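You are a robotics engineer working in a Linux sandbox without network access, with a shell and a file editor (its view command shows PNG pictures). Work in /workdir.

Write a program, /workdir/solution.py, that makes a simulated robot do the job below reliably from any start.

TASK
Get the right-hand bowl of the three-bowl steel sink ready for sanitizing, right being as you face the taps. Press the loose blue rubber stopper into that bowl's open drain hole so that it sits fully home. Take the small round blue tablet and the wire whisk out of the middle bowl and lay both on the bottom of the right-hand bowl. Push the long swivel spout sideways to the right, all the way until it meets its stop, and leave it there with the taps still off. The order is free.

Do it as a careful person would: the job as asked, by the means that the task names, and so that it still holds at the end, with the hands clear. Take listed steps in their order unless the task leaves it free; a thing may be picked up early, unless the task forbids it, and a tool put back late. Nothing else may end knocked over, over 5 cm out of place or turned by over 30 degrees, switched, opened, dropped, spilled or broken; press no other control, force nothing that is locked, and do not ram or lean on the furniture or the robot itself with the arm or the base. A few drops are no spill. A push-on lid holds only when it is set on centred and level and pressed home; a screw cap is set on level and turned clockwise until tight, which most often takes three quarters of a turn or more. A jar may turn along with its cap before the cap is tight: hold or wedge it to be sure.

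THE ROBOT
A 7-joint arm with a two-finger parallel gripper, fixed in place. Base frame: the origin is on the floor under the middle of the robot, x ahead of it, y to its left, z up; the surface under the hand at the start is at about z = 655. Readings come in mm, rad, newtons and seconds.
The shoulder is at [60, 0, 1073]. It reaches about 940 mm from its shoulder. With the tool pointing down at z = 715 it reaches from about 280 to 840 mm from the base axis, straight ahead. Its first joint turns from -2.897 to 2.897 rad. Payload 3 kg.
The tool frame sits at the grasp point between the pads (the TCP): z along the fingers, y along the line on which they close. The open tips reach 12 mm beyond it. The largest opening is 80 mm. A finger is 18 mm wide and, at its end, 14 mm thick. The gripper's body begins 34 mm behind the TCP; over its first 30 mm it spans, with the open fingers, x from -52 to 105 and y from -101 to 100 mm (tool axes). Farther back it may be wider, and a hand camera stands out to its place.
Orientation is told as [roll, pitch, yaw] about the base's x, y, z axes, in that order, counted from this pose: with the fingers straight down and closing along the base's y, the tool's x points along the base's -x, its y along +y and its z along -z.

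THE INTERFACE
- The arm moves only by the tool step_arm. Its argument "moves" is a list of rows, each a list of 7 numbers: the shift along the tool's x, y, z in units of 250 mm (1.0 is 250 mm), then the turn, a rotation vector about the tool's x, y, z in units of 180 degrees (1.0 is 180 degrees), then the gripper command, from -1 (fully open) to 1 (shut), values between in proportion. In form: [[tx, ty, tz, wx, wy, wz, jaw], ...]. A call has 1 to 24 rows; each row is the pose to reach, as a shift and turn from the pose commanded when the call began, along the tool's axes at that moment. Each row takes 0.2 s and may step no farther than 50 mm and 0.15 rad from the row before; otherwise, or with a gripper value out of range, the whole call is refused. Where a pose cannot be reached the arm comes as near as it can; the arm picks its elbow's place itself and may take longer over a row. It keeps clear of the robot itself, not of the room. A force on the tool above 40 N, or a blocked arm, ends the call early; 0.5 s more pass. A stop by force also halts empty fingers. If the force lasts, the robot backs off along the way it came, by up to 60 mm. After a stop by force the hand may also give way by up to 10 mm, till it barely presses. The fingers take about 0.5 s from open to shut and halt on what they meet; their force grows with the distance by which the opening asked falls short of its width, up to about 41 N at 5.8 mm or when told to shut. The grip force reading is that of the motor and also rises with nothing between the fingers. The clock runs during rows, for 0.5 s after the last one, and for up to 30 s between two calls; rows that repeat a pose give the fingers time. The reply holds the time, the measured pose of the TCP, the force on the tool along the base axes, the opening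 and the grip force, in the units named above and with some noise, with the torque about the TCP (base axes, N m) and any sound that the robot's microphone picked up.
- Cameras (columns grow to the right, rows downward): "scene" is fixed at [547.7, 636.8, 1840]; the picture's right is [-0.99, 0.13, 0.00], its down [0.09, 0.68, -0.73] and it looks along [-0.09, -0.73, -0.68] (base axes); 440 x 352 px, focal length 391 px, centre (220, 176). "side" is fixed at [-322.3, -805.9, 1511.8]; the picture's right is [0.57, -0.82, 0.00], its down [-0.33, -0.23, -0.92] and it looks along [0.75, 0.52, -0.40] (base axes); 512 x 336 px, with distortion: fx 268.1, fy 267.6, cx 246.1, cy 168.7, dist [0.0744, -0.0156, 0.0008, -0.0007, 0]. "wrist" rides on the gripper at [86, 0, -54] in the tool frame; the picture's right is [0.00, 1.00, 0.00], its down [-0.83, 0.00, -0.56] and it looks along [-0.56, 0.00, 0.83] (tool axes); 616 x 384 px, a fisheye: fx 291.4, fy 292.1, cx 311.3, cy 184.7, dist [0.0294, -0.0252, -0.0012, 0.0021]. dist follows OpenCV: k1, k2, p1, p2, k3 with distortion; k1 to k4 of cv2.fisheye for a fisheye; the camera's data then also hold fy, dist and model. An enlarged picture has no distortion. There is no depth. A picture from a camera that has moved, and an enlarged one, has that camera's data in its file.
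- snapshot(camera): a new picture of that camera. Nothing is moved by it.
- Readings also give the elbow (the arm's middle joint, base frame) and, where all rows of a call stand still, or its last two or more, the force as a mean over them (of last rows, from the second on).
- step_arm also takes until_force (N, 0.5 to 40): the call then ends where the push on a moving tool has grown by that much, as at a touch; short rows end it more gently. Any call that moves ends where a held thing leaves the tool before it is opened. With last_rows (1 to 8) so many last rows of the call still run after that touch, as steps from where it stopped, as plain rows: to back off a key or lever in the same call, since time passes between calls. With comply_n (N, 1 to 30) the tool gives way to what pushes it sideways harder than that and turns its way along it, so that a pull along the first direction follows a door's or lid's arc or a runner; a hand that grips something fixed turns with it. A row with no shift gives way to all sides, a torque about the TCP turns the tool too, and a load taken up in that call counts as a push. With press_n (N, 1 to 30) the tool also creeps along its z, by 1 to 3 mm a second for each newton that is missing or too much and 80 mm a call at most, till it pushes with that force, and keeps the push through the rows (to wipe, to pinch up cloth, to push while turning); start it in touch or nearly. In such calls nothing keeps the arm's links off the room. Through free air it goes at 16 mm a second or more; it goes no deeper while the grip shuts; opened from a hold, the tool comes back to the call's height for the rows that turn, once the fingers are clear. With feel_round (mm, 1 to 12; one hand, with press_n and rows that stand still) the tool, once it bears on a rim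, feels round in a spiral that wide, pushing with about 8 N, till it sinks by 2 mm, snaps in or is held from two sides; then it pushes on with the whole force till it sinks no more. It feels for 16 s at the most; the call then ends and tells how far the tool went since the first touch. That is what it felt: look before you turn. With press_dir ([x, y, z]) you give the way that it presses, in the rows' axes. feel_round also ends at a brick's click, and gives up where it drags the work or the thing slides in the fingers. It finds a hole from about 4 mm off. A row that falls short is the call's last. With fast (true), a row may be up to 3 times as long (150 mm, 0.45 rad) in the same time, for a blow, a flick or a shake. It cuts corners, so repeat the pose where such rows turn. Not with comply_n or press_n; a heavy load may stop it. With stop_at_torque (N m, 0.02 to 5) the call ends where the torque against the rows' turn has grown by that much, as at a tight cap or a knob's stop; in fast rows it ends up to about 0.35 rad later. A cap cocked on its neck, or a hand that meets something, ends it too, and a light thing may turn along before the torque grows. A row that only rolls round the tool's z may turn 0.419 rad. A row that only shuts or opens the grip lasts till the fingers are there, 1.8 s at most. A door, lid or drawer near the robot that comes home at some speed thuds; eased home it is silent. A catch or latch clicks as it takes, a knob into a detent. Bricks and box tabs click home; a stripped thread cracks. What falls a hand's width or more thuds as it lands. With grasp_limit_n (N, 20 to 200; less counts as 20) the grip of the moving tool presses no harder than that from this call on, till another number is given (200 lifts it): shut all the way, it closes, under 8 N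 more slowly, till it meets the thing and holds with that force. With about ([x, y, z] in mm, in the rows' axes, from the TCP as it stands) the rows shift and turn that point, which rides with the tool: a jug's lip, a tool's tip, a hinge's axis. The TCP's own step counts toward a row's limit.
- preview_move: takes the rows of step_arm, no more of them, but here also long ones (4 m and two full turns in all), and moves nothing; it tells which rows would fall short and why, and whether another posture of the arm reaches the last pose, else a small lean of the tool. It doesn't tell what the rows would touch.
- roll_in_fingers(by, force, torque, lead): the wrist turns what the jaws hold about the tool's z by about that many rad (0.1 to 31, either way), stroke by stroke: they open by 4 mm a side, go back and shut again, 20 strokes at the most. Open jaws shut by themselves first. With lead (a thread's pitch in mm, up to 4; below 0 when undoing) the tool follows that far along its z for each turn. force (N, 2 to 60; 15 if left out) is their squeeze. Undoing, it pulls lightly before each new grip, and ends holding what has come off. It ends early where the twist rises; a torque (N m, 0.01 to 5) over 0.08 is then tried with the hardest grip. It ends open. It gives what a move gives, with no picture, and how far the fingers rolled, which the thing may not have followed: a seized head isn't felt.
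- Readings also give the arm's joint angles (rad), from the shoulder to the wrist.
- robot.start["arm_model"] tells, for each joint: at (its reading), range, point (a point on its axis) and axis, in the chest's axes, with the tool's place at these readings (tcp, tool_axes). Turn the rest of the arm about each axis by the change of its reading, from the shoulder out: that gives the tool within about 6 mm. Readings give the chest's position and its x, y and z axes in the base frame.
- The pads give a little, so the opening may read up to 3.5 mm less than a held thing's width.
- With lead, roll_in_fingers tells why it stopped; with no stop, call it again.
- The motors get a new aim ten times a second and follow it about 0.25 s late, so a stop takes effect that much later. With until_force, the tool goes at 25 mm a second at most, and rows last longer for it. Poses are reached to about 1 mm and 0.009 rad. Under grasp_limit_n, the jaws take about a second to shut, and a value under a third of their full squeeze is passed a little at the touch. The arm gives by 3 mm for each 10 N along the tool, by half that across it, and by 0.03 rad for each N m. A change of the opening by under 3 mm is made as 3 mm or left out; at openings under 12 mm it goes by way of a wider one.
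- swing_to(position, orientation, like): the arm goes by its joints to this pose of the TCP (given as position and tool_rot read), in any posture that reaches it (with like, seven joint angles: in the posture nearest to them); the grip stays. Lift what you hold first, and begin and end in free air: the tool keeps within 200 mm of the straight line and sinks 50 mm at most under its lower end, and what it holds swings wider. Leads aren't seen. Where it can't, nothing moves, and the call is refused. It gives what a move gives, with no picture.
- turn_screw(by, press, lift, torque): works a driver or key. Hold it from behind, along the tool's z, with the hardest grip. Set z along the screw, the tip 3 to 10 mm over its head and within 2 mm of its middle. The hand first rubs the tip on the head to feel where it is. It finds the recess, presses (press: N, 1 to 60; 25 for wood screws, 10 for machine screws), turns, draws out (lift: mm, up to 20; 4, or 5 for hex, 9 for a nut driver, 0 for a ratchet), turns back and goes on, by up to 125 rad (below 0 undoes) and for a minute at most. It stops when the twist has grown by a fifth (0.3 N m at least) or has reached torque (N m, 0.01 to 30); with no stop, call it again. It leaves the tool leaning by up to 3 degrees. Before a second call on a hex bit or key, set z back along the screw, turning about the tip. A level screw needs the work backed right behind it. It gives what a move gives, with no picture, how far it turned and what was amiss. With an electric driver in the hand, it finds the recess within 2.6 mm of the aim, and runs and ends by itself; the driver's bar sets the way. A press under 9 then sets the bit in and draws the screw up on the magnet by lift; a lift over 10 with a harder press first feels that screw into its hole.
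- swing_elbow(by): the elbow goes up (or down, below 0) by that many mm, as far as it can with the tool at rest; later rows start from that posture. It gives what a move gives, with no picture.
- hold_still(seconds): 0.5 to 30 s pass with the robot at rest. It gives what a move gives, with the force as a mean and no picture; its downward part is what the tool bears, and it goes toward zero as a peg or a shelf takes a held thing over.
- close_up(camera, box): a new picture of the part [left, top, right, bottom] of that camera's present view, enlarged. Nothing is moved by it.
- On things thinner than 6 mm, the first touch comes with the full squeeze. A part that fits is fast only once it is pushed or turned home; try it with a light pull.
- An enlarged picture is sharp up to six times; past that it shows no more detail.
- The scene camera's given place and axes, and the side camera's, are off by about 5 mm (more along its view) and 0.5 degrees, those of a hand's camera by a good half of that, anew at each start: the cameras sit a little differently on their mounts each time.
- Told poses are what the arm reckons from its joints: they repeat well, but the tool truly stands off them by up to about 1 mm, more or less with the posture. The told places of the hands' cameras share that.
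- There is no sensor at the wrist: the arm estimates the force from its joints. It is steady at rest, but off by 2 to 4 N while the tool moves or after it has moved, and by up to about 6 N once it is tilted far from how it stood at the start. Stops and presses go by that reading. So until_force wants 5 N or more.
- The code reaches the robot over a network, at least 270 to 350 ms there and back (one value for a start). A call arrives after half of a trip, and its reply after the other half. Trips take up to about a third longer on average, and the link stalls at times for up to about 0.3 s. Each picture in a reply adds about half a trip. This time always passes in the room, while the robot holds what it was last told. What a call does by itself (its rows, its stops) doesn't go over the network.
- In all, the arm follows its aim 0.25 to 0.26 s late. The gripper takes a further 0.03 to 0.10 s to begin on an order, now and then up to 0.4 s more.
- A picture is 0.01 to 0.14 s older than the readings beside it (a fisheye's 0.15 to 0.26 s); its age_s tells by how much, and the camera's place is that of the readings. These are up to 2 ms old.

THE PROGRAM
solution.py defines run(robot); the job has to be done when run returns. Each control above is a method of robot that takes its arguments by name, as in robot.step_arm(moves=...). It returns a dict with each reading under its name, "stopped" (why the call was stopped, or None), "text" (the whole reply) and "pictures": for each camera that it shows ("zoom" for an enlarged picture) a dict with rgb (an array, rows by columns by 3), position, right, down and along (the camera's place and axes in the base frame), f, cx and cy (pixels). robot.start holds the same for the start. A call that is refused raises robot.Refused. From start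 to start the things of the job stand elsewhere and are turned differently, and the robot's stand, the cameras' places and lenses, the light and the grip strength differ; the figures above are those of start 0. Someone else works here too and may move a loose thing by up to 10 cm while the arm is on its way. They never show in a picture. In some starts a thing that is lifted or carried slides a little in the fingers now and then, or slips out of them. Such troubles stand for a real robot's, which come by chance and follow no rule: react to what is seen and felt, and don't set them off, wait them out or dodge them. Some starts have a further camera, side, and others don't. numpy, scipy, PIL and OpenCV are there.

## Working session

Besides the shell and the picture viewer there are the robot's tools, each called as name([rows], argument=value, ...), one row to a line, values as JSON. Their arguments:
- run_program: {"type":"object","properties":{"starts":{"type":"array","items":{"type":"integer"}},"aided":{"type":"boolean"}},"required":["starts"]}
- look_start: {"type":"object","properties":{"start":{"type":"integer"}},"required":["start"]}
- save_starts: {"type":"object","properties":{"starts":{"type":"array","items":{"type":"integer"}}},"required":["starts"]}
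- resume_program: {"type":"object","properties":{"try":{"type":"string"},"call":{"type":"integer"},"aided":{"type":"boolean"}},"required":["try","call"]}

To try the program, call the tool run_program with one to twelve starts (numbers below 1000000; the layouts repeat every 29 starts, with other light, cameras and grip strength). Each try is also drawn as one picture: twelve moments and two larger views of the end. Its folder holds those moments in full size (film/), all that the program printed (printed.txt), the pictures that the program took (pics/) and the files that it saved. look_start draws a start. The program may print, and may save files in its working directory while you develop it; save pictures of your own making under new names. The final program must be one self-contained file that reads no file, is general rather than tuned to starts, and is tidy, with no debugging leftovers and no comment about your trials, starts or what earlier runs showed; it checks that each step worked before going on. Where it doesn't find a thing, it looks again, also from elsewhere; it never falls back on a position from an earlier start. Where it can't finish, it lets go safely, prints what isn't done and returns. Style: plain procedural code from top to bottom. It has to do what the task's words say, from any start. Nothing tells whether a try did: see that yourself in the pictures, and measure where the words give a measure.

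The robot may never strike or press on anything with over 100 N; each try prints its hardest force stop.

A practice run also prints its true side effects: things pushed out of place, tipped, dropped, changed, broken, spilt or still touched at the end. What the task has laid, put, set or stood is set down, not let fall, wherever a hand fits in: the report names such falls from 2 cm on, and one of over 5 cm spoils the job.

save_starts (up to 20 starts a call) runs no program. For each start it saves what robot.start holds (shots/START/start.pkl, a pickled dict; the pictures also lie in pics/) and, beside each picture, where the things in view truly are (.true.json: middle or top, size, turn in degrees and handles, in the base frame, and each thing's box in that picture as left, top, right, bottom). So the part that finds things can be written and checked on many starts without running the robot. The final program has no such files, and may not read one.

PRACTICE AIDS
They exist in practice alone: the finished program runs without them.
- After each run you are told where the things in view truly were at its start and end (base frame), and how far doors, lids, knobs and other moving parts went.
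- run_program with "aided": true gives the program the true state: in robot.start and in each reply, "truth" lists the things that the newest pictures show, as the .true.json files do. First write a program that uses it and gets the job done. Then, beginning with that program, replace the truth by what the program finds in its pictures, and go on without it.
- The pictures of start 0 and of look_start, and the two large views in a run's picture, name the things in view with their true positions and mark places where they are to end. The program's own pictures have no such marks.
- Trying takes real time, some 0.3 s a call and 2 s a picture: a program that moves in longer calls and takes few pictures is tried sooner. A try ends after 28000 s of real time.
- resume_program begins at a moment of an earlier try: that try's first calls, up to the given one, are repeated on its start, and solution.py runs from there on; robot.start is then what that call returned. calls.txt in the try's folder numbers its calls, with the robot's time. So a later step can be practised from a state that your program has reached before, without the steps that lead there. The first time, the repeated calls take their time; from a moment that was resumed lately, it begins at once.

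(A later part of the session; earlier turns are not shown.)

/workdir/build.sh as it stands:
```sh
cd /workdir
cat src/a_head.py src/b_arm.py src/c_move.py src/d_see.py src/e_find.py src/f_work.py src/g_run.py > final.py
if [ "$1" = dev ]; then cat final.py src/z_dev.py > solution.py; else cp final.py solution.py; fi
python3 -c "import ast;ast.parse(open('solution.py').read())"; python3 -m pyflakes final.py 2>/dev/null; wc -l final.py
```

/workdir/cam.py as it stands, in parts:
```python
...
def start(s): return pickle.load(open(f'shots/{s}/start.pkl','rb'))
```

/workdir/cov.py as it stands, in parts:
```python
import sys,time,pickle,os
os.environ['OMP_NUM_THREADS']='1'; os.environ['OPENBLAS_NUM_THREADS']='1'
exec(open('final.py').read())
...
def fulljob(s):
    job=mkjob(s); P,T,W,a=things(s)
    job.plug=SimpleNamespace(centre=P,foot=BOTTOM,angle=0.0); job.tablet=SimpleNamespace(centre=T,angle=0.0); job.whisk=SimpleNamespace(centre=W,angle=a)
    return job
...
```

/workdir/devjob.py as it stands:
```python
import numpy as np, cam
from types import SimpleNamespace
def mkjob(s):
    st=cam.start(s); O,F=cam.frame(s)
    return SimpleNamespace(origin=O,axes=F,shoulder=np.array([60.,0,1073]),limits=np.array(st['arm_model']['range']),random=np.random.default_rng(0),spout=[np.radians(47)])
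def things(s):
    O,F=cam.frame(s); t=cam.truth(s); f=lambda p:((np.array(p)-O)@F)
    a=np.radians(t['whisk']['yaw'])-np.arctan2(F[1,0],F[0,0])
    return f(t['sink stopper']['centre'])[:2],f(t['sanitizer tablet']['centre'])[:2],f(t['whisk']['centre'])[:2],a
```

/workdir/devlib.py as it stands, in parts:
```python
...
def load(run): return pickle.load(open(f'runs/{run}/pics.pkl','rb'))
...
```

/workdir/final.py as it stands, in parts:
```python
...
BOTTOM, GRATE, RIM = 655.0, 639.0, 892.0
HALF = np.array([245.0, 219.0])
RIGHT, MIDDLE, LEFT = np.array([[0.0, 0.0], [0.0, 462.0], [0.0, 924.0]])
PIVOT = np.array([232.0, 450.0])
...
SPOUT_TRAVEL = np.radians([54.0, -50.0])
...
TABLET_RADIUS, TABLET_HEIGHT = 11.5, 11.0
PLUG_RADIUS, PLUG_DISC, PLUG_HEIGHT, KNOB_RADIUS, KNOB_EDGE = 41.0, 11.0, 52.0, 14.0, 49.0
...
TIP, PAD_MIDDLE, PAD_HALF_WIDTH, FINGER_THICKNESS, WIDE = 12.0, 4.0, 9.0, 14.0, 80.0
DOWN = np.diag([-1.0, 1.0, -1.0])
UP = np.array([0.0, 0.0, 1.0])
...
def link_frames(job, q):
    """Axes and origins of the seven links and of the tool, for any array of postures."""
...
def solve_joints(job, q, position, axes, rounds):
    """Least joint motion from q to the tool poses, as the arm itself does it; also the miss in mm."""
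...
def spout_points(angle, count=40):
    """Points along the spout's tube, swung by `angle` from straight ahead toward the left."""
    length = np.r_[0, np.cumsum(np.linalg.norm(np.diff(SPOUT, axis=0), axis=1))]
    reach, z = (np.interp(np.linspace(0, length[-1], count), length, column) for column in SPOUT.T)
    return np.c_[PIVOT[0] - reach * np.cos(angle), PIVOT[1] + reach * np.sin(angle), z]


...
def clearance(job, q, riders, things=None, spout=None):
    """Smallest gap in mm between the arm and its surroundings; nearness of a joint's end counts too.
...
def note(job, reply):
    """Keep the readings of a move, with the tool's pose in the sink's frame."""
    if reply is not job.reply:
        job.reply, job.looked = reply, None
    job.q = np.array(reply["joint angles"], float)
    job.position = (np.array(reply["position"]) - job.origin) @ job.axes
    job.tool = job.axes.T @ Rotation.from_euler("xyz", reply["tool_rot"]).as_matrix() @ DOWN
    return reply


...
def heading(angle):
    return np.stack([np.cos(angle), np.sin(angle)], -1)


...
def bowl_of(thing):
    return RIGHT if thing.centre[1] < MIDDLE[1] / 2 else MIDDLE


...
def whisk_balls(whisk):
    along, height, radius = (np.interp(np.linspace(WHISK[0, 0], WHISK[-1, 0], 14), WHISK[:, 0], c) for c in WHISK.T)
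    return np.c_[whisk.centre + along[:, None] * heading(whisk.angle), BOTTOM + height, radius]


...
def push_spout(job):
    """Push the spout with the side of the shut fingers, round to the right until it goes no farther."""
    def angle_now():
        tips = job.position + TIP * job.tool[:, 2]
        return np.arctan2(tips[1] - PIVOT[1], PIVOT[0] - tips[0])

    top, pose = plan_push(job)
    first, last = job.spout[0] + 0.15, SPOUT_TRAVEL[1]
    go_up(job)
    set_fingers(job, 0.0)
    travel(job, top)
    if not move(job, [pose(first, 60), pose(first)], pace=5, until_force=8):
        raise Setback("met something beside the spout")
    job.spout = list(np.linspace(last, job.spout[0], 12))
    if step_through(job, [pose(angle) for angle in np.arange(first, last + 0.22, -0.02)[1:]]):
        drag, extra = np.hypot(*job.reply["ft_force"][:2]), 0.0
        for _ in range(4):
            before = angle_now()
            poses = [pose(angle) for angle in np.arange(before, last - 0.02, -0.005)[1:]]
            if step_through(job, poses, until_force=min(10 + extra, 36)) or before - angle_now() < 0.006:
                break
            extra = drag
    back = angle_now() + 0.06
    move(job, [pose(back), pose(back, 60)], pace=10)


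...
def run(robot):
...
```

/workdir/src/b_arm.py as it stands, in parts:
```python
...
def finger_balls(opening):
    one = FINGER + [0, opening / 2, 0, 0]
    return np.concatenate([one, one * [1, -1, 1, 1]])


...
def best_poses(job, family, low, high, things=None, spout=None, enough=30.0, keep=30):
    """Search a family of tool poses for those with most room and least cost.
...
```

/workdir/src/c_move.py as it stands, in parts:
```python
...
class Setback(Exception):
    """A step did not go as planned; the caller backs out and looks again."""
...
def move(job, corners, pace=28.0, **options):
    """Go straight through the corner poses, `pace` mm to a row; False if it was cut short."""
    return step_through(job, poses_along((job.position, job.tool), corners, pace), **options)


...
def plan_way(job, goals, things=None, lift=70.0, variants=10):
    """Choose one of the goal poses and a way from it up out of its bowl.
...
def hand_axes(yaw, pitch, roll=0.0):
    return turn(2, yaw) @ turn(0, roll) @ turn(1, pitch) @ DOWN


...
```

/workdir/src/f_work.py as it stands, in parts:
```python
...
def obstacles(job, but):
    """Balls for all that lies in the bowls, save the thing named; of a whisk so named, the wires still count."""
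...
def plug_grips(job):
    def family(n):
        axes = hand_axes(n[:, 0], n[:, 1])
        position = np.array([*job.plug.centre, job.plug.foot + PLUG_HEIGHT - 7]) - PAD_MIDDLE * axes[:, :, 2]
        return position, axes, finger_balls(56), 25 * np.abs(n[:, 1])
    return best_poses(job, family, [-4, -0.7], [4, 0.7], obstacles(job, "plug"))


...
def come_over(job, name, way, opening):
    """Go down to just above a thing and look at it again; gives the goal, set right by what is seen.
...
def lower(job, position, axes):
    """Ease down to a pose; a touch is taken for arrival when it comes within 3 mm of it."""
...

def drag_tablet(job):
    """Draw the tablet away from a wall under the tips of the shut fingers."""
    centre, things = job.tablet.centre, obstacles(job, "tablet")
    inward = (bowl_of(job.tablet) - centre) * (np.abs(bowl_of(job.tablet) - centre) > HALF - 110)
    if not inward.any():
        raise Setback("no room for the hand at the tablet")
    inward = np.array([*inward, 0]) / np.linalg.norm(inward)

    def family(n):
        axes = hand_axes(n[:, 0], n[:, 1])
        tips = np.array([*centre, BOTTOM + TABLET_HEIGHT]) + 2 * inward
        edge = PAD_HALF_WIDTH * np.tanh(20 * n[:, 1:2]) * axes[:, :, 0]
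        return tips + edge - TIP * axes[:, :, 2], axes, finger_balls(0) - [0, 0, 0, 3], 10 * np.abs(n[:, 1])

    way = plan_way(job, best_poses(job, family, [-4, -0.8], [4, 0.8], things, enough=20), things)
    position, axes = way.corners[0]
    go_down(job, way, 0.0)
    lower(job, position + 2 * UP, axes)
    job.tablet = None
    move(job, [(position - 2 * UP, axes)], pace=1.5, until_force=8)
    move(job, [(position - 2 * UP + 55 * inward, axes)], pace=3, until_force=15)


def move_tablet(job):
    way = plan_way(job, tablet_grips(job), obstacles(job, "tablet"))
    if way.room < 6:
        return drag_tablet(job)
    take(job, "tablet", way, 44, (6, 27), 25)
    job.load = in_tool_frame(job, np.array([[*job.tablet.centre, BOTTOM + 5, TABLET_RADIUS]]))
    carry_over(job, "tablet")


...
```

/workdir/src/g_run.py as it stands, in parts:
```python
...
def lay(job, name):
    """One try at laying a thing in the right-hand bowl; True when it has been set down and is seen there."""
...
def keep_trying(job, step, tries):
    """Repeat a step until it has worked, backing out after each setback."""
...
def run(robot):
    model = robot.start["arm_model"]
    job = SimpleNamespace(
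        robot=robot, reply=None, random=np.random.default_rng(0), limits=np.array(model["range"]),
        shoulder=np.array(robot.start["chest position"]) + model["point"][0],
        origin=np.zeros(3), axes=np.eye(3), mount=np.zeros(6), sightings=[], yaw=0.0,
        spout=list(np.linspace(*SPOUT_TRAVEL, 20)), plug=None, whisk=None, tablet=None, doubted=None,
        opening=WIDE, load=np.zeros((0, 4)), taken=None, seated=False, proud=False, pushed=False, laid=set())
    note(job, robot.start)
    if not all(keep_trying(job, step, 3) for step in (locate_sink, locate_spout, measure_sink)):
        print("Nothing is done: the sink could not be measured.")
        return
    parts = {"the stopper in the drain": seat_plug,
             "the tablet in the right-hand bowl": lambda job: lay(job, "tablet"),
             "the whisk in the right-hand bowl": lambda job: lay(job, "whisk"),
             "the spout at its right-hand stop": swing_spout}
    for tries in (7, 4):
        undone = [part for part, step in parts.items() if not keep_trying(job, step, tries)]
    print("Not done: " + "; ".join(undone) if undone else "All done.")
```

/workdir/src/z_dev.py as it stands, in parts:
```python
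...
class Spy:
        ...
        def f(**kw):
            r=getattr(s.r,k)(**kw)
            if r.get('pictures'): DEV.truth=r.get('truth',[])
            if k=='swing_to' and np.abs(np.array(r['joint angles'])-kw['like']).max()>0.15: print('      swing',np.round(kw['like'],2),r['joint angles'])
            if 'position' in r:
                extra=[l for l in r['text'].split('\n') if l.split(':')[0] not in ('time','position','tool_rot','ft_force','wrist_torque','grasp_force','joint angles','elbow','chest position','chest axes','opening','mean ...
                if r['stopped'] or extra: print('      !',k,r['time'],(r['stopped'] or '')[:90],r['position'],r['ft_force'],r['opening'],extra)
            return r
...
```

```bash
cd /workdir && cat > cov2.py <<'E'
from cov import *
def plug_grips2(job):
    def family(n):
        axes = hand_axes(n[:, 0], n[:, 1], n[:,2])
        position = np.array([*job.plug.centre, job.plug.foot + PLUG_HEIGHT - 7]) - PAD_MIDDLE * axes[:, :, 2]
        return position, axes, finger_balls(56), 25 * np.abs(n[:, 1])+50*np.abs(n[:,2])
    return best_poses(job, family, [-4, -0.9,-.3], [4, 0.9,.3], obstacles(job, "plug"))
def drag(job,opening,roll):
    centre=job.tablet.centre
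    def family(n):
        axes = hand_axes(n[:, 0], n[:, 1],n[:,3])
        corner=np.c_[-PAD_HALF_WIDTH*np.tanh(20*n[:,1]),np.sign(n[:,2])*(opening/2+7)*(opening>0),np.full(len(n),TIP)]
        return np.array([*centre, BOTTOM + TABLET_HEIGHT]) - (axes@corner[...,None])[...,0], axes, finger_balls(opening) - [0, 0, 0, 2], 10 * np.abs(n[:, 1])
    return best_poses(job, family, [-4, -1.1,-1,-roll], [4, 1.1,1,roll], obstacles(job,'tablet'), enough=20)
def ev2(a):
    name,s,c,r=a; job=fulljob(s); getattr(job,name).centre=c
    if name=='tablet':
        job.plug=SimpleNamespace(centre=RIGHT,foot=GRATE)
        W=[plan_way(job,drag(job,*k),obstacles(job,name)) for k in ((80,0),(0,.4))]
    else: W=[plan_way(job,plug_grips2(job),obstacles(job,name))]
    bowl=RIGHT if name=='plug' else MIDDLE
    return '%s %d %s %.0f -> '%(name,s,(c-bowl).round().astype(int),r)+' ; '.join('%.0f %s'%(w.room,w.numbers.round(2)) for w in W)
if __name__=='__main__':
    res=pickle.load(open('cov.pkl','rb'))
    C=[(n,*x) for n in res for x in res[n] if x[2]<6]+[('tablet',16,np.array([-176,271.]),-12),('tablet',0,np.array([-200,290.]),-12),('tablet',0,np.array([-220,462.]),-12),('tablet',13,np.array([-220,400.]),-12)]
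    with Pool(2) as p: print('\n'.join(p.map(ev2,C)))
E
python3 cov2.py
```

```text
tablet 5 [-179 -147] 4 -> 22 [ 0.28  0.84 -0.83  0.  ] ; 16 [ 0.61  0.88 -0.01 -0.24]
tablet 12 [-203 -171] -25 -> 6 [ 0.29  1.03 -0.57  0.  ] ; 2 [ 0.65  1.08 -0.35 -0.31]
tablet 12 [-201 -156] -8 -> 16 [ 0.21  0.91 -0.65  0.  ] ; 9 [ 0.58  0.98  0.3  -0.27]
tablet 13 [-182 -179] -15 -> 3 [-1.26  0.03 -0.72  0.  ] ; 6 [1.01 0.97 0.85 0.28]
tablet 15 [-166 -156] -6 -> 21 [-1.32 -0.01 -0.2   0.  ] ; 19 [0.97 0.85 0.69 0.23]
tablet 15 [-212 -137] -0 -> 19 [ 3.   -0.57  0.34  0.  ] ; 11 [ 0.42  0.97 -0.42 -0.16]
tablet 15 [-206 -145] -3 -> 18 [ 3.14 -0.58  0.68  0.  ] ; 10 [ 0.49  0.98 -0.3  -0.21]
tablet 16 [-120 -197] -8 -> 14 [ 0.96  0.93 -0.99  0.  ] ; 11 [ 1.21  0.98 -1.   -0.03]
tablet 19 [-142 -194] -9 -> 17 [1.86 0.9  0.81 0.  ] ; 12 [ 1.17  0.97 -0.91 -0.03]
tablet 20 [-156 -163] 1 -> 17 [-1.22  0.03 -0.37  0.  ] ; 16 [-1.18  0.03  0.34 -0.4 ]
tablet 20 [-131 -196] -10 -> 13 [ 0.93  0.96 -0.88  0.  ] ; 10 [ 1.16  0.99 -0.92 -0.06]
tablet 21 [  70 -185] 3 -> 20 [-1.25 -0.5  -1.    0.  ] ; 15 [-1.3  -0.54 -0.08 -0.26]
plug 2 [-181 -161] 2 -> 8 [0.85 0.88 0.11]
plug 8 [173 164] 6 -> 11 [-2.25  0.89  0.02]
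plug 8 [177 163] 4 -> 9 [-2.28  0.87  0.  ]
plug 9 [ 141 -132] -999 -> -999 [ 2.61 -0.   -0.  ]
plug 9 [ 161 -117] -999 -> -999 [ 2.29 -0.   -0.  ]
plug 13 [157 -70] -999 -> -999 [ 3.62 -0.    0.  ]
plug 18 [188 -76] 5 -> 6 [-0.6  -0.68  0.01]
plug 22 [ 132 -138] -12 -> -13 [ 2.22  0.74 -0.  ]
plug 23 [ 118 -152] -11 -> -10 [-4.    0.72 -0.01]
plug 25 [ 151 -116] 3 -> 3 [-0.8  -0.66 -0.01]
plug 28 [  44 -161] -6 -> -4 [-0.95 -0.66 -0.01]
tablet 16 [-176 -191] -12 -> 4 [ 0.63  1.02 -0.24  0.  ] ; 4 [1.04 1.07 1.   0.11]
tablet 0 [-200 -172] -12 -> 6 [ 0.33  0.96 -0.78  0.  ] ; 1 [ 0.66  0.97  0.36 -0.32]
tablet 0 [-220    0] -12 -> 17 [0.34 0.91 0.08 0.  ] ; 12 [ 2.9  -0.61 -0.93  0.33]
tablet 13 [-220  -62] -12 -> 17 [-0.46  0.9  -0.16  0.  ] ; 12 [ 2.87 -0.59 -0.89  0.36]
```

```bash
cd /workdir && python3 - <<'E'
import re
s=open('src/f_work.py').read()
a=s.index('def drag_tablet'); b=s.index('def move_tablet')
s=s[:a]+'''def drag_tablet(job):
    """Draw the tablet away from the walls under one finger of the open hand, which reaches nearer to them."""
    centre, things = job.tablet.centre, obstacles(job, "tablet")
    off_centre = centre - bowl_of(job.tablet)
    inward = np.array([*(np.clip(off_centre, 125 - HALF, HALF - 125) - off_centre), 0])
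    if np.linalg.norm(inward) < 5:
        raise Setback("no room for the hand at the tablet")
    inward /= np.linalg.norm(inward)

    def family(n):
        axes = hand_axes(n[:, 0], n[:, 1], n[:, 2])
        edge = np.c_[-PAD_HALF_WIDTH * np.tanh(20 * n[:, 1]), np.sign(n[:, 3]) * (WIDE + FINGER_THICKNESS) / 2,
                     np.full(len(n), TIP)]
        position = np.array([*centre, BOTTOM + TABLET_HEIGHT]) - (axes @ edge[..., None])[..., 0]
        return position, axes, finger_balls(WIDE) - [0, 0, 0, 2], 10 * np.abs(n[:, 1]) + 30 * np.abs(n[:, 2])

    goals = best_poses(job, family, [-4, -1.1, -0.05, -1], [4, 1.1, 0.05, 1], things, enough=20)
    position, axes = come_over(job, "tablet", plan_way(job, goals, things), WIDE)
    lower(job, position + 3 * UP, axes)
    job.tablet = None
    move(job, [(position - 2 * UP, axes)], pace=1, until_force=10)
    move(job, [(position - 2 * UP + 55 * inward, axes)], pace=3, until_force=15)


'''+s[b:]
s=s.replace('''return best_poses(job, family, [-4, -0.7], [4, 0.7], obstacles(job, "plug"))''','''return best_poses(job, family, [-4, -0.9], [4, 0.9], obstacles(job, "plug"))''')
open('src/f_work.py','w').write(s)
s=open('src/g_run.py').read()
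a=s.index('    parts = {')
s=s[:a]+'''    in_bowl = {"the stopper in the drain": seat_plug,
               "the tablet in the right-hand bowl": lambda job: lay(job, "tablet"),
               "the whisk in the right-hand bowl": lambda job: lay(job, "whisk")}
    everything = {**in_bowl, "the spout at its right-hand stop": swing_spout}
    for parts, tries in ((in_bowl, 7), (everything, 5), (everything, 3)):
        undone = [part for part, step in parts.items() if not keep_trying(job, step, tries)]
    print("Not done: " + "; ".join(undone) if undone else "All done.")
'''
open('src/g_run.py','w').write(s)
E
sh build.sh dev; grep -n "Setback\|take\|find tablet" runs/014_start45/log.txt | head -12; sed -n 1,200p runs/014_start45/calls.txt | awk 'NR>=40 && NR<=75' | cut -c1-100
```

```text
1213 final.py
15:  take ['plug'] ->  t 68.2 [ -11.9 -117.4  704.3] 20.8
21:    find tablet 0.97 seen (array([-98., 329.]), 0) true (array([-97., 330.]), 660, 0) ('err', array([-0.6, -0.1]), 0.0)
23:    find tablet 0.97 seen (array([-97., 329.]), 0) true (array([-97., 330.]), 660, 0) ('err', array([ 0.3, -0.3]), 0.0)
24:  take FAILED Setback('the fingers missed the tablet (opening 0 mm)') [-96.8 328.6 668. ] t 137.5
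25:Setback: the fingers missed the tablet (opening 0 mm)
28:    find tablet 0.98 seen (array([-174.,  272.]), 0) true (array([-176.,  271.]), 660, 0) ('err', array([1.9, 1.3]), 0.0)
31:  drag_tablet FAILED Setback('no room for the hand there') [ -29.9  409.9 1066.5] t 149.2
32:Setback: no room for the hand there
36:  drag_tablet FAILED Setback('no room for the hand there') [ -29.9  409.9 1066.5] t 149.2
37:Setback: no room for the hand there
41:  drag_tablet FAILED Setback('no room for the hand there') [ -29.9  409.9 1066.5] t 149.2
42:Setback: no room for the hand there
40 90.4 s close_up
41 95.3 s swing_to
42 98.0 s swing_to
43 100.8 s step_arm
44 102.6 s step_arm
45 105.8 s step_arm
46 107.8 s step_arm
47 109.9 s step_arm
48 113.0 s step_arm
49 114.8 s swing_to
50 117.0 s swing_to
51 119.6 s step_arm
52 119.9 s close_up
53 125.2 s swing_to
54 128.7 s step_arm
55 128.9 s close_up
56 131.5 s step_arm
57 134.9 s step_arm
58 137.5 s step_arm
59 139.1 s step_arm
60 141.3 s step_arm
61 145.1 s step_arm
62 147.6 s swing_to
63 149.2 s step_arm
64 149.5 s close_up
65 165.3 s swing_to
66 168.3 s swing_to
67 171.6 s step_arm
68 171.9 s close_up
69 175.0 s step_arm
70 178.3 s step_arm
71 179.9 s step_arm
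72 183.3 s step_arm
73 185.0 s step_arm
74 187.1 s step_arm
75 190.9 s step_arm
```

run_program(starts=[45,27], aided=true)

```text
start 45: the program ran to its end; ended at 299 s after 116 calls; force stops 0; side effects: none; picture: runs/015_start45/film.png
truly, at the start (base frame, mm): sink stopper middle [795.0, -27.0, 681.0], turned 62.0 degrees; sanitize sink drain top [720.0, 66.0, 639.0], turned -45.0 degrees; sanitizer tablet middle [419.0, 231.0, 660.0], turned 96.0 degrees; sanitize sink top [720.0, 66.0, 655.0], turned -45.0 degrees; whisk middle [540.0, 449.0, 682.0], turned -26.0 degrees; sink spout middle [396.0, 554.0, 1142.0], turned to -45.0 degrees (shut -52.0, open 52.0)
truly, at the end (base frame, mm): sink stopper middle [722.0, 67.0, 665.0], turned 63.0 degrees; sanitize sink drain top [720.0, 66.0, 639.0], turned -45.0 degrees; sanitizer tablet middle [717.0, -43.0, 660.0], turned -114.0 degrees; sanitize sink top [720.0, 66.0, 655.0], turned -45.0 degrees; whisk middle [752.0, 159.0, 682.0], turned 155.0 degrees; sink spout middle [581.0, 379.0, 1142.0], turned to 52.0 degrees (shut -52.0, open 52.0); presoak button middle [1011.0, -33.0, 1218.0], slid to -0.0 (shut 0.0, open 4.0)
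truly, parts that move: sink spout turns from -52 (shut) to 52 (open) degrees: -45 at the start, -45 to 52 on the way, 52 at the end; cold tap turns from 0 (shut) to 90 (open) degrees: 0 at the start, 0 to 0 on the way, 0 at the end; hot tap turns from 0 (shut) to 90 (open) degrees: 0 at the start, 0 to 0 on the way, 0 at the end; presoak button slides from 0 (shut) to 4 (open) mm: -0 at the start, -0 to -0 on the way, -0 at the end; pot soap knob turns from 0 (shut) to 90 (open) degrees: 0 at the start, 0 to 0 on the way, 0 at the end
All done.

start 27: the program ran to its end; ended at 832 s after 357 calls; force stops 0; side effects: none; picture: runs/015_start27/film.png
truly, at the start (base frame, mm): sink stopper middle [649.0, 460.0, 681.0], turned -98.0 degrees; sanitize sink drain top [791.0, 349.0, 639.0], turned -45.0 degrees; sanitizer tablet middle [486.0, 572.0, 660.0], turned 133.0 degrees; sanitize sink top [791.0, 349.0, 655.0], turned -45.0 degrees; whisk middle [466.0, 784.0, 682.0], turned -45.0 degrees; sink spout middle [467.0, 837.0, 1142.0], turned to -45.0 degrees (shut -52.0, open 52.0)
truly, at the end (base frame, mm): sink stopper middle [656.0, 465.0, 681.0], turned -106.0 degrees; sanitize sink drain top [791.0, 349.0, 639.0], turned -45.0 degrees; sanitizer tablet middle [700.0, 318.0, 660.0], turned 152.0 degrees; sanitize sink top [791.0, 349.0, 655.0], turned -45.0 degrees; whisk middle [466.0, 784.0, 682.0], turned -45.0 degrees; sink spout middle [467.0, 837.0, 1142.0], turned to -45.0 degrees (shut -52.0, open 52.0); hot tap middle [551.0, 916.0, 1057.0], turned to 0.0 degrees (shut 0.0, open 90.0); cold tap middle [722.0, 746.0, 1057.0], turned to 0.0 degrees (shut 0.0, open 90.0); sink stopper middle [464.0, 676.0,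 665.0], turned -25.0 degrees
truly, parts that move: sink spout turns from -52 (shut) to 52 (open) degrees: -45 at the start, -45 to -45 on the way, -45 at the end; cold tap turns from 0 (shut) to 90 (open) degrees: 0 at the start, 0 to 0 on the way, 0 at the end; presoak button slides from 0 (shut) to 4 (open) mm: -0 at the start, -0 to -0 on the way, -0 at the end; hot tap turns from 0 (shut) to 90 (open) degrees: 0 at the start, 0 to 0 on the way, 0 at the end
Setback: no clear way to the drain
Setback: no clear way to the drain
Setback: no clear way to the drain
Setback: no clear way to the drain
Setback: no clear way to the drain
Setback: no clear way to the drain
Setback: no clear way to the drain
Setback: no room for the hand there
Setback: no room for the hand there
Setback: no room for the hand there
Setback: no room for the hand there
Setback: no room for the hand there
Setback: no room for the hand there
Setback: no room for the hand there
Setback: no clear way to the drain
Setback: no clear way to the drain
Setback: no clear way to the drain
Setback: no clear way to the drain
Setback: no clear way to the drain
Setback: no room for the hand there
Setback: no room for the hand there
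Setback: no room for the hand there
Setback: no room for the hand there
Setback: no room for the hand there
Setback: no room to push the spout
Setback: no room to push the spout
Setback: no room to push the spout
Setback: no room to push the spout
Setback: no room to push the spout
Setback: no clear way to the drain
Setback: no clear way to the drain
Setback: no clear way to the drain
Setback: no room for the hand there
Setback: no room for the hand there
Setback: no room for the hand there
Setback: no room to push the spout
Setback: no room to push the spout
Setback: no room to push the spout
Not done: the stopper in the drain; the whisk in the right-hand bowl; the spout at its right-hand stop
```

```bash
cd /workdir && grep -v swing runs/015_start45/log.txt | cut -c1-170 | sed -n 10,50p; echo; grep -v swing runs/015_start27/log.txt | cut -c1-170| head -28
```

```text
    fit True 0.91 [ 0.6 -0.2] -0.13 [-0.5 -0.7 -0.4  1.2 -2.7 -1.8]
  measure_sink [] -> True t 43.4 [  0.6   1.5 772.8] 79.9
    find plug 0.89 seen (array([ -13., -118.]), 0) true (array([ -13., -119.]), 681, 0) ('err', array([0.2, 0.4]), 0.0)
    way [-1.44 -0.  ] room 47.9 47.9
    find plug 0.82 seen (array([ -13., -119.]), 0) true (array([ -13., -119.]), 681, 0) ('err', array([0.4, 0.1]), 0.0)
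  take ['plug'] ->  t 67.4 [ -12.6 -118.9  704.8] 21.1
      ! step_arm 77.7 stopped in row 15: the force on the tool changed by as much as was asked; the commanded po [721.8, 66.0, 688.8] [-1.6, -3.7, 0.2] 20.5 []
  place_plug [] ->  t 79.3 [  0.7  -1.2 688.8] 56.4
    find plug 0.91 seen (array([ 2., -2.]), 0) true (array([ 2., -1.]), 665, 0) ('err', array([ 0.9, -1.5]), 0.0)
    way [-0.06 -0.  ] room 49.5 89.9
  press_plug [] -> True t 106.5 [  0.7  -0.6 699.7] 0.0
    find whisk [0.29 1.   0.62] seen (array([141., 396.]), 291) true (array([142., 399.]), 682, 0) ('err', array([-1.1, -2.2]), 1.9)
    find tablet 0.97 seen (array([-98., 330.]), 0) true (array([-97., 329.]), 660, 0) ('err', array([-0.2,  0.3]), 0.0)
    way [-1.57 -0.  ] room 29.7 34.9
    find tablet 0.97 seen (array([-97., 329.]), 0) true (array([-97., 329.]), 660, 0) ('err', array([ 0. , -0.3]), 0.0)
  take ['tablet'] ->  t 134.0 [-97.5 329.6 668. ] 21.4
    way [-79.93 -75.11   2.61] room 43.9 43.9
  carry_over ['tablet'] ->  t 158.4 [-79.5 -75.5 667.6] 43.6
    find plug 0.89 seen (array([ 2., -2.]), 0) true (array([ 2., -1.]), 665, 0) ('err', array([ 0.8, -1.9]), 0.0)
    find tablet 0.95 seen (array([-79., -75.]), 0) true (array([-80., -75.]), 660, 0) ('err', array([ 0.5, -0.5]), 0.0)
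    find whisk [0.26 1.   0.62] seen (array([140., 398.]), 291) true (array([142., 399.]), 682, 0) ('err', array([-2.4, -0.2]), 1.4)
    way [  0.11   0.01  -0.   -59.67] room 27.9 42.5
    find whisk [0.36 0.61 0.65] seen (array([141., 400.]), 290) true (array([142., 399.]), 682, 0) ('err', array([-1.4,  1.1]), 1.2)
  take ['whisk'] ->  t 192.5 [120.  455.2 673.9] 19.5
    way [111.23 -12.75   3.16] room 31.4 35.2
  carry_over ['whisk'] ->  t 227.1 [110.7 -12.5 673.7] 43.6
    find plug 0.9 seen (array([ 2., -2.]), 0) true (array([ 2., -1.]), 665, 0) ('err', array([ 0.7, -1.1]), 0.0)
    find whisk [0.27 1.   0.64] seen (array([89., 43.]), 110) true (array([88., 43.]), 682, 0) ('err', array([ 1. , -0.2]), 0.2)
    find tablet 0.98 seen (array([-79., -74.]), 0) true (array([-80., -75.]), 660, 0) ('err', array([0.3, 0.5]), 0.0)
    push (array([  2.44,  -0.  , 265.23,   0.  ]), 27.900436829216183)
      ! step_arm 278.9 stopped in row 9: the force on the tool changed by as much as was asked; the commanded pos [571.4, 280.8, 1184.3] [-2.4, -2.8, 2.3] 0.0 []
      ! step_arm 280.9 stopped in row 6: the force on the tool changed by as much as was asked; the commanded pos [571.6, 281.8, 1183.4] [-4.3, -4.3, 2.0] 0.0 []
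  push_spout [] ->  t 283.3 [  37.3  271.7 1244. ] 0.0
    spout -49.5 [0.82 0.25] [-50.1]
  locate_spout [] -> True t 291.5 [ -33.4  450.4 1411. ] 79.9
    find plug 0.9 seen (array([ 2., -2.]), 0) true (array([ 2., -1.]), 665, 0) ('err', array([ 0.7, -1.1]), 0.0)
    find whisk [0.26 1.   0.63] seen (array([88., 44.]), 110) true (array([88., 43.]), 682, 0) ('err', array([0.3, 0.5]), 0.2)
    find tablet 0.98 seen (array([-79., -75.]), 0) true (array([-80., -75.]), 660, 0) ('err', array([0.3, 0.5]), 0.0)
All done.

  locate_sink [] -> True t 0.0 [-452.1   66.3 1412.5] 79.9
    fit True 0.83 [9.8 4.9] 0.31 [-0.  -0.  -0.   0.1 -0.  -0. ]
    spout 47.0 [0.51 0.32] [46.9]
  locate_spout [] -> True t 12.8 [-171.3  386.7 1401.9] 79.9
    fit True 0.98 [-0.2  2.2] -0.82 [-0.9 -0.3  0.1  0.6 -1.8 -0.7]
    fit True 0.82 [1.3 2.2] -0.32 [-1.  -1.1 -0.1  2.3 -2.  -0.1]
    way [-0.17 -0.24] room 20.1 63.1
    fit True 0.99 [1.  1.8] -0.34 [ 0.2 -0.8 -0.1  2.6 -3.1 -0.4]
    way [-3.33  0.23] room 19.5 60.4
    fit True 0.95 [1.7 1. ] -0.2 [-0.8  0.3 -0.2  4.2 -1.1 -1.9]
  measure_sink [] -> True t 48.3 [  4.8  -0.7 775.8] 79.9
    find plug 0.79 seen (array([-22., 177.]), 0) true (array([-24., 178.]), 681, 0) ('err', array([ 2.5, -0.6]), 0.0)
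    way [ 1.49 -0.63] room 28.2 34.6
    find plug 0.64 seen (array([-23., 177.]), 0) true (array([-24., 178.]), 681, 0) ('err', array([ 0.9, -1. ]), 0.0)
  take ['plug'] ->  t 75.2 [-23.2 175.5 702.8] 22.4
  place_plug FAILED Setback('no clear way to the drain') [-23.2 175.5 702.8] t 75.2
Setback: no clear way to the drain
  back_out [] ->  t 83.6 [ -42.1  110.7 1014.4] 56.1
    find plug 0.77 seen (array([-21., 177.]), 0) true (array([-24., 177.]), 681, 0) ('err', array([ 2.5, -0.5]), 0.0)
    way [ 1.49 -0.62] room 28.5 35.0
    find plug 0.66 seen (array([-23., 177.]), 0) true (array([-24., 177.]), 681, 0) ('err', array([ 0.8, -0. ]), 0.0)
  take ['plug'] ->  t 104.3 [-23.1 174.7 703.7] 23.1
  place_plug FAILED Setback('no clear way to the drain') [-23.1 174.7 703.7] t 104.3
Setback: no clear way to the drain
  back_out [] ->  t 112.9 [ -53.6   82.1 1010.1] 56.4
    find plug 0.77 seen (array([-20., 177.]), 0) true (array([-23., 178.]), 681, 0) ('err', array([ 2.4, -1. ]), 0.0)
    way [ 1.49 -0.62] room 28.2 36.9
    find plug 0.65 seen (array([-22., 177.]), 0) true (array([-23., 178.]), 681, 0) ('err', array([ 0.9, -1.2]), 0.0)
```

View /workdir/runs/015_start27/film.png

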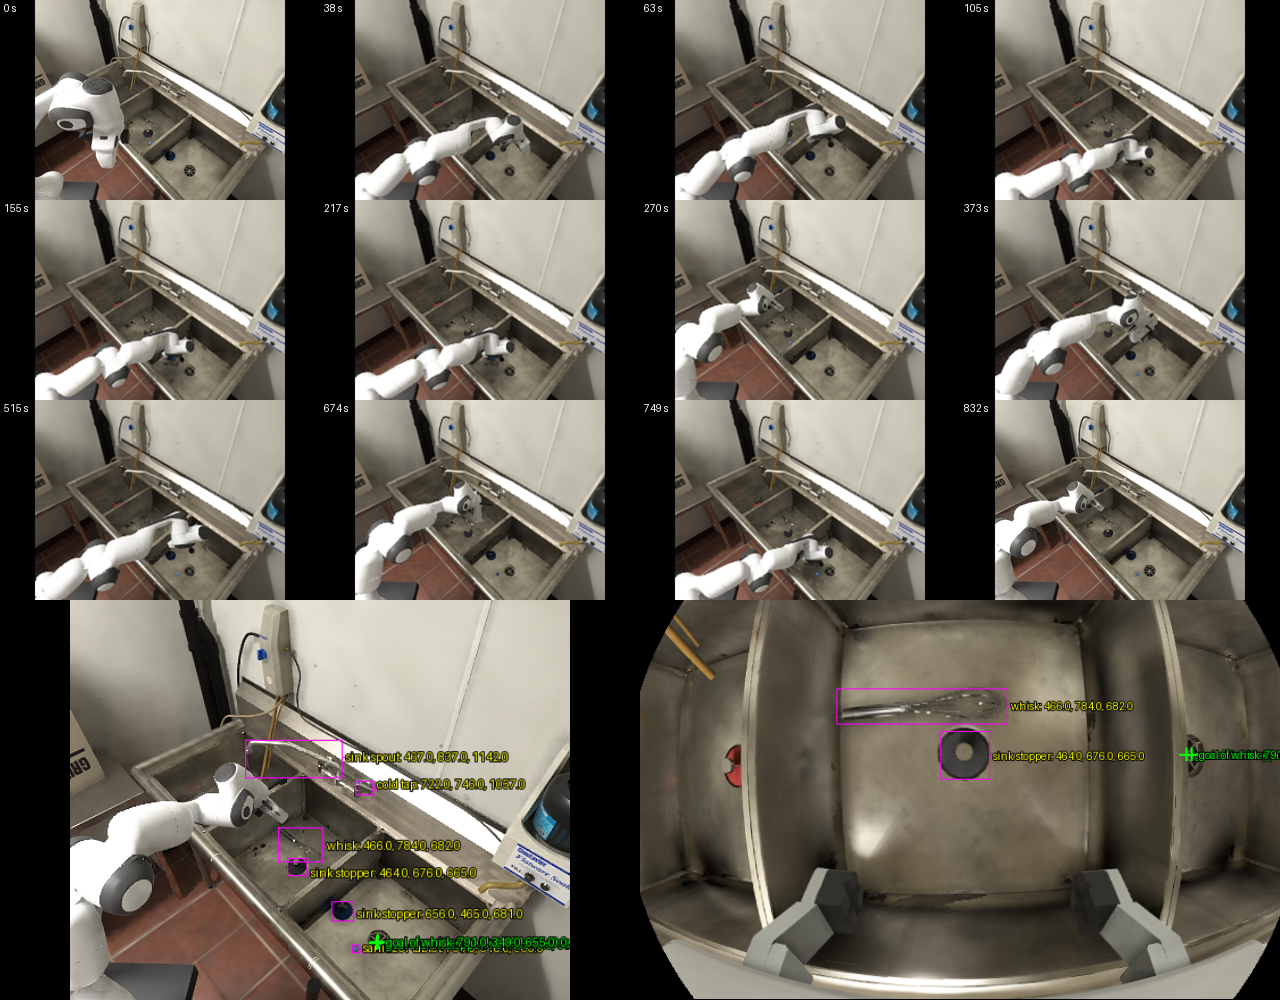

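```bash
cd /workdir && cat > reach.py <<'E'
from cov import *
def ev3(a):
    s,u,v,z=a; job=fulljob(s)
    def family(n):
        axes=hand_axes(n[:,0],n[:,1],n[:,2])
        return np.array([u,v,z])-TIP*axes[:,:,2],axes,finger_balls(0),0*n[:,0]
    g=best_poses(job,family,[-4,-1.1,-.7],[4,1.1,.7],enough=40)
    i=np.argmax(g.room)
    return '%4.0f(%4.2f)'%(g.room[i],g.q[i,3]) if g.room[i]>-900 else '     -    '
if __name__=='__main__':
    for z in (705,680):
        print('z',z,'u=',[30,50,65,80,95,110])
        for v in (370,400,440,480):
            with Pool(2) as p: print(v,' '.join(p.map(ev3,[(27,u,v,z) for u in (30,50,65,80,95,110)])))
E
python3 reach.py
```

```text
z 705 u= [30, 50, 65, 80, 95, 110]
370   48(1.07)   36(0.98)   24(0.90)    8(0.82)  -13(0.73)  -51(0.56)
400   46(1.12)   33(0.95)   19(0.89)    2(0.80)  -21(0.69)      -    
440   41(1.02)   26(0.92)   11(0.85)   -8(0.75)  -38(0.63)      -    
480   34(0.99)   16(0.88)   -1(0.78)  -24(0.68)      -          -    
z 680 u= [30, 50, 65, 80, 95, 110]
370   27(0.99)   11(0.93)   -3(0.84)  -22(0.75)  -50(0.61)      -    
400   23(1.01)    7(0.91)   -8(0.82)  -29(0.72)  -57(0.57)      -    
440   17(0.96)   -1(0.85)  -18(0.78)  -44(0.66)      -          -    
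480    8(0.90)  -12(0.81)  -33(0.71)  -54(0.48)      -          -    
```

```bash
cd /workdir && cat > dry.py <<'E'
"""Kinematic dry run of the whole program, with truth in place of vision."""
import sys,time,pickle,os,io,contextlib,copy
os.environ['OMP_NUM_THREADS']='1'; os.environ['OPENBLAS_NUM_THREADS']='1'
exec(open('final.py').read())
import cam
from devjob import mkjob,things
from multiprocessing import Pool
np.set_printoptions(suppress=True,legacy='1.25')
class Refused(Exception): pass
class Fake:
    Refused=Refused
    def __init__(s,stand,P,T,W,a,shift=(0,0)):
        s.j=mkjob(stand); s.j.origin=s.j.origin-s.j.axes@np.array([*shift,0.]); st=dict(cam.start(stand)); s.q=np.array(st['joint angles'],float); s.open=80.; s.t=0
        s.w=dict(plug=SimpleNamespace(centre=P.copy(),angle=0.,foot=BOTTOM),tablet=SimpleNamespace(centre=T.copy(),angle=0.),whisk=SimpleNamespace(centre=W.copy(),angle=a))
        s.spout=np.radians(47); s.held=None; s.start={**st,**s.reply(None)}; s.worst=99; s.events=[]
    def pose(s):
        f,p=link_frames(s.j,s.q); return p[7],f[7]
    def reply(s,stopped):
        p,a=s.pose()
        return {'joint angles':s.q.tolist(),'position':(s.j.axes@p+s.j.origin).tolist(),'tool_rot':Rotation.from_matrix(s.j.axes@a@DOWN).as_euler('xyz').tolist(),'opening':s.open,'stopped':stopped,'ft_force':[0,0,0],'time':round(s.t)}
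    def moved(s,p0,a0):
        p,a=s.pose(); tip=p+TIP*a[:,2]; s.j.spout=[s.spout]
        s.worst=min(s.worst,clearance(s.j,s.q,finger_balls(s.open),spout=np.c_[spout_points(s.spout),np.full(40,10.)]))
        if s.held:
            t=s.w[s.held]; R=a@a0.T; z=s.hz; c=p+R@(np.array([*t.centre,z])-p0); t.centre=c[:2]; s.hz=c[2]
            if s.held=='whisk': d=R@s.hd; s.hd=d; t.angle=np.arctan2(d[1],d[0])
        elif tip[2]<720:
            t=s.w['tablet']
            for k in (-1,1):
                f=tip+k*(s.open/2+7)*a[:,1]
                if s.open>70 and f[2]<BOTTOM+20 and np.linalg.norm(f[:2]-t.centre)<13 and abs(p[2]-p0[2])<.3: t.centre=t.centre+(p-p0)[:2]
            t=s.w['whisk']
            if s.open<5 and abs(p[2]-p0[2])<.3:
                B=whisk_balls(t); d=np.linalg.norm(B[:,:3]-tip,axis=1)-B[:,3]; i=np.argmin(d)
                if d[i]<12: t.centre=t.centre+(p-p0)[:2]
        ang=np.arctan2(tip[1]-PIVOT[1],PIVOT[0]-tip[0])
        if 1150<tip[2]<1190 and s.open<5 and 0<ang-s.spout<0.09 and np.linalg.norm(tip[:2]-PIVOT)<330:
            s.spout=max(ang-0.09,SPOUT_TRAVEL[1]); return ang-0.09<SPOUT_TRAVEL[1]
    def step_arm(s,moves,**kw):
        P,A=s.pose(); stopped=None; prev=np.zeros(7)
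        for r in np.array(moves):
            if np.linalg.norm(r[:3]-prev[:3])*250>50 or np.linalg.norm(r[3:6]-prev[3:6])*np.pi>0.15: raise Refused('row too long')
            prev=r; p0,a0=s.pose(); s.t+=.2
            s.q=np.clip(solve_joints(s.j,s.q,P+A@r[:3]*250,A@Rotation.from_rotvec(r[3:6]*np.pi).as_matrix(),4)[0],*s.j.limits.T)
            if s.moved(p0,a0): stopped='force'; break
        want=(1-r[6])*40; p,a=s.pose()
        if s.held and want>25:
            if s.held=='plug': s.w['plug'].foot=GRATE if np.linalg.norm(s.w['plug'].centre)<6 else BOTTOM
            s.held=None
        elif not s.held and want<1 and s.open>30 and p[2]<730:
            for n,t in s.w.items():
                d=np.linalg.norm((whisk_balls(t)[:,:2] if n=='whisk' else t.centre[None])-p[:2],axis=1).min()
                if d<18: s.held=n; s.hz=BOTTOM+10; s.hd=np.array([*heading(t.angle),0])
        s.open=20. if s.held else want; s.t+=1
        return s.reply(stopped)
    def swing_to(s,position,orientation,like):
        for q in np.linspace(s.q,like,12)[1:]:
            p0,a0=s.pose(); s.q=q; s.moved(p0,a0)
        s.t+=3; return s.reply(None)
def place_sink(job,pictures): job.origin,job.axes=job.robot.j.origin,job.robot.j.axes; return True
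def fit_sink(job,picture,bowl): job.sightings.append(0); return True
def enlarge(job,centre,half): return None
def snapshot(job,camera): return None
def find_spout(job,picture): return job.robot.spout
def find(job,picture,bowl,name):
    t=job.robot.w[name]; return copy.deepcopy(t) if bowl_of(t) is bowl else None
def one(case):
    f=Fake(*case); buf=io.StringIO(); t=time.process_time()
    with contextlib.redirect_stdout(buf): run(f)
    L=buf.getvalue().strip().split('\n'); from collections import Counter
    base=((f.j.shoulder-f.j.origin)@f.j.axes)[:2].round().astype(int)
    return L[-1]=='All done.',len(L)-1,'%d %s P%s T%s W%s %d t%d cpu%d worst %.0f %s %s'%(case[0],base,case[1].round().astype(int),(case[2]-MIDDLE).round().astype(int),(case[3]-MIDDLE).round().astype(int),np.degrees(case[4])%360,f.t,time.process_time()-t,f.worst,L[-1].replace(' in the right-hand bowl','').replace(' at its right-hand stop','').replace(' in the drain',''),dict(Counter(l[9:40] for l in L[:-1])))
def many(C,quiet=True):
    with Pool(2) as p: R=p.map(one,C,chunksize=1)
    for ok,n,l in R:
        if not ok or n or not quiet: print(l)
    print(sum(r[0] for r in R),'of',len(R)); return R
if __name__=='__main__':
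    many([(s,*things(s)) for s in map(int,sys.argv[1:])],False)
E
time python3 dry.py 0 16 26 27
```

```text
0 [-496  462] P[ 74 120] T[-115  -86] W[153   3] 89 t310 cpu19 worst 24 All done. {}
16 [-513  420] P[ -13 -119] T[ -96 -132] W[144 -64] 289 t268 cpu17 worst 25 All done. {}
26 [-663  369] P[-64  86] T[-93  23] W[78 75] 270 t274 cpu16 worst 17 All done. {}
27 [-764  270] P[-22 179] T[-58 -89] W[78 75] 270 t711 cpu66 worst 25 Not done: the stopper; the whisk; the spout {'no clear way to the drain': 15, 'no room for the hand there': 15, 'no room to push the spout': 8}
3 of 4
real	1m26.474s
user	1m54.559s
sys	0m4.807s
```

```bash
cd /workdir && cat > mc.py <<'E'
from dry import *
def mix(seed,n,stands):
    rng=np.random.default_rng(seed); C=[]
    for _ in range(n):
        s=rng.choice(stands); a,b=rng.integers(0,29,2)
        P=things(a)[0]; _,T,W,ang=things(b)
        C.append((s,P,T,W,ang+np.pi*(rng.random()<.3)))
    return C
if __name__=='__main__':
    many(mix(int(sys.argv[1]),int(sys.argv[2]),[s for s in range(29) if s!=27]))
E
python3 mc.py 0 110 > mc0.txt 2>&1; cat mc0.txt
```

```text
Still running in the background as job /tmp/bash_jobs.1000/9fcc7b5bc6ca (pid 3833).
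```

```bash
cd /workdir && cat mc0.txt
```

```text
7 [-464  554] P[ 58 -83] T[ -89 -154] W[78 75] 270 t287 cpu19 worst -37 All done. {'stopped on the way down (None)': 1}
21 [-564  470] P[166 -38] T[ -84 -173] W[ 96 -62] 268 t223 cpu43 worst 21 Not done: the stopper {'no room for the hand there': 15}
28 [-564  455] P[166 -38] T[ -89 -154] W[78 75] 270 t221 cpu40 worst 24 Not done: the stopper {'no room for the hand there': 15}
9 [-463  504] P[  68 -164] T[ -50 -186] W[141   3] 74 t376 cpu36 worst 2 All done. {'no clear way to the drain': 4}
12 [-396  462] P[156 131] T[-193  -40] W[ 27 128] 7 t360 cpu26 worst 5 All done. {'the tablet has moved': 3}
25 [-446  512] P[-195   96] T[-108  -78] W[78 75] 270 t308 cpu18 worst 6 All done. {'the tablet has moved': 1}
23 [-496  462] P[-95 -53] T[  92 -118] W[193 -30] 252 t466 cpu42 worst 0 All done. {'no room for the hand there': 8}
23 [-496  462] P[-22 179] T[  59 -178] W[ 98 123] 178 t667 cpu44 worst 18 Not done: the stopper {'no clear way to the drain': 15}
16 [-513  420] P[-22 179] T[-100    1] W[78 74] 270 t626 cpu40 worst 23 Not done: the stopper {'no clear way to the drain': 15}
26 [-663  369] P[156 131] T[  49 -173] W[163  70] 269 t390 cpu29 worst -1 All done. {'no clear way to the drain': 2, 'no room for the hand there': 2}
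26 [-663  369] P[178  32] T[-108  -78] W[78 75] 90 t211 cpu29 worst 17 Not done: the stopper {'no room for the hand there': 15}
13 [-564  470] P[166 -38] T[-169  -81] W[123  55] 83 t235 cpu28 worst 21 Not done: the stopper {'no room for the hand there': 15}
28 [-564  455] P[155 -46] T[-130   60] W[ 54 139] 190 t244 cpu30 worst 13 Not done: the stopper {'no room for the hand there': 15}
25 [-446  512] P[-111   52] T[-108  -78] W[78 75] 90 t298 cpu18 worst 24 All done. {'the tablet has moved': 1}
5 [-514  419] P[-22 179] T[-160  -41] W[ 46 128] 172 t645 cpu41 worst 24 Not done: the stopper {'no clear way to the drain': 15}
26 [-663  369] P[187  14] T[ -84 -173] W[ 96 -62] 268 t210 cpu27 worst 17 Not done: the stopper {'no room for the hand there': 15}
26 [-663  369] P[ 58 -83] T[ -72 -168] W[  1 123] 178 t332 cpu19 worst 10 All done. {'no clear way to the drain': 1}
101 of 110
```

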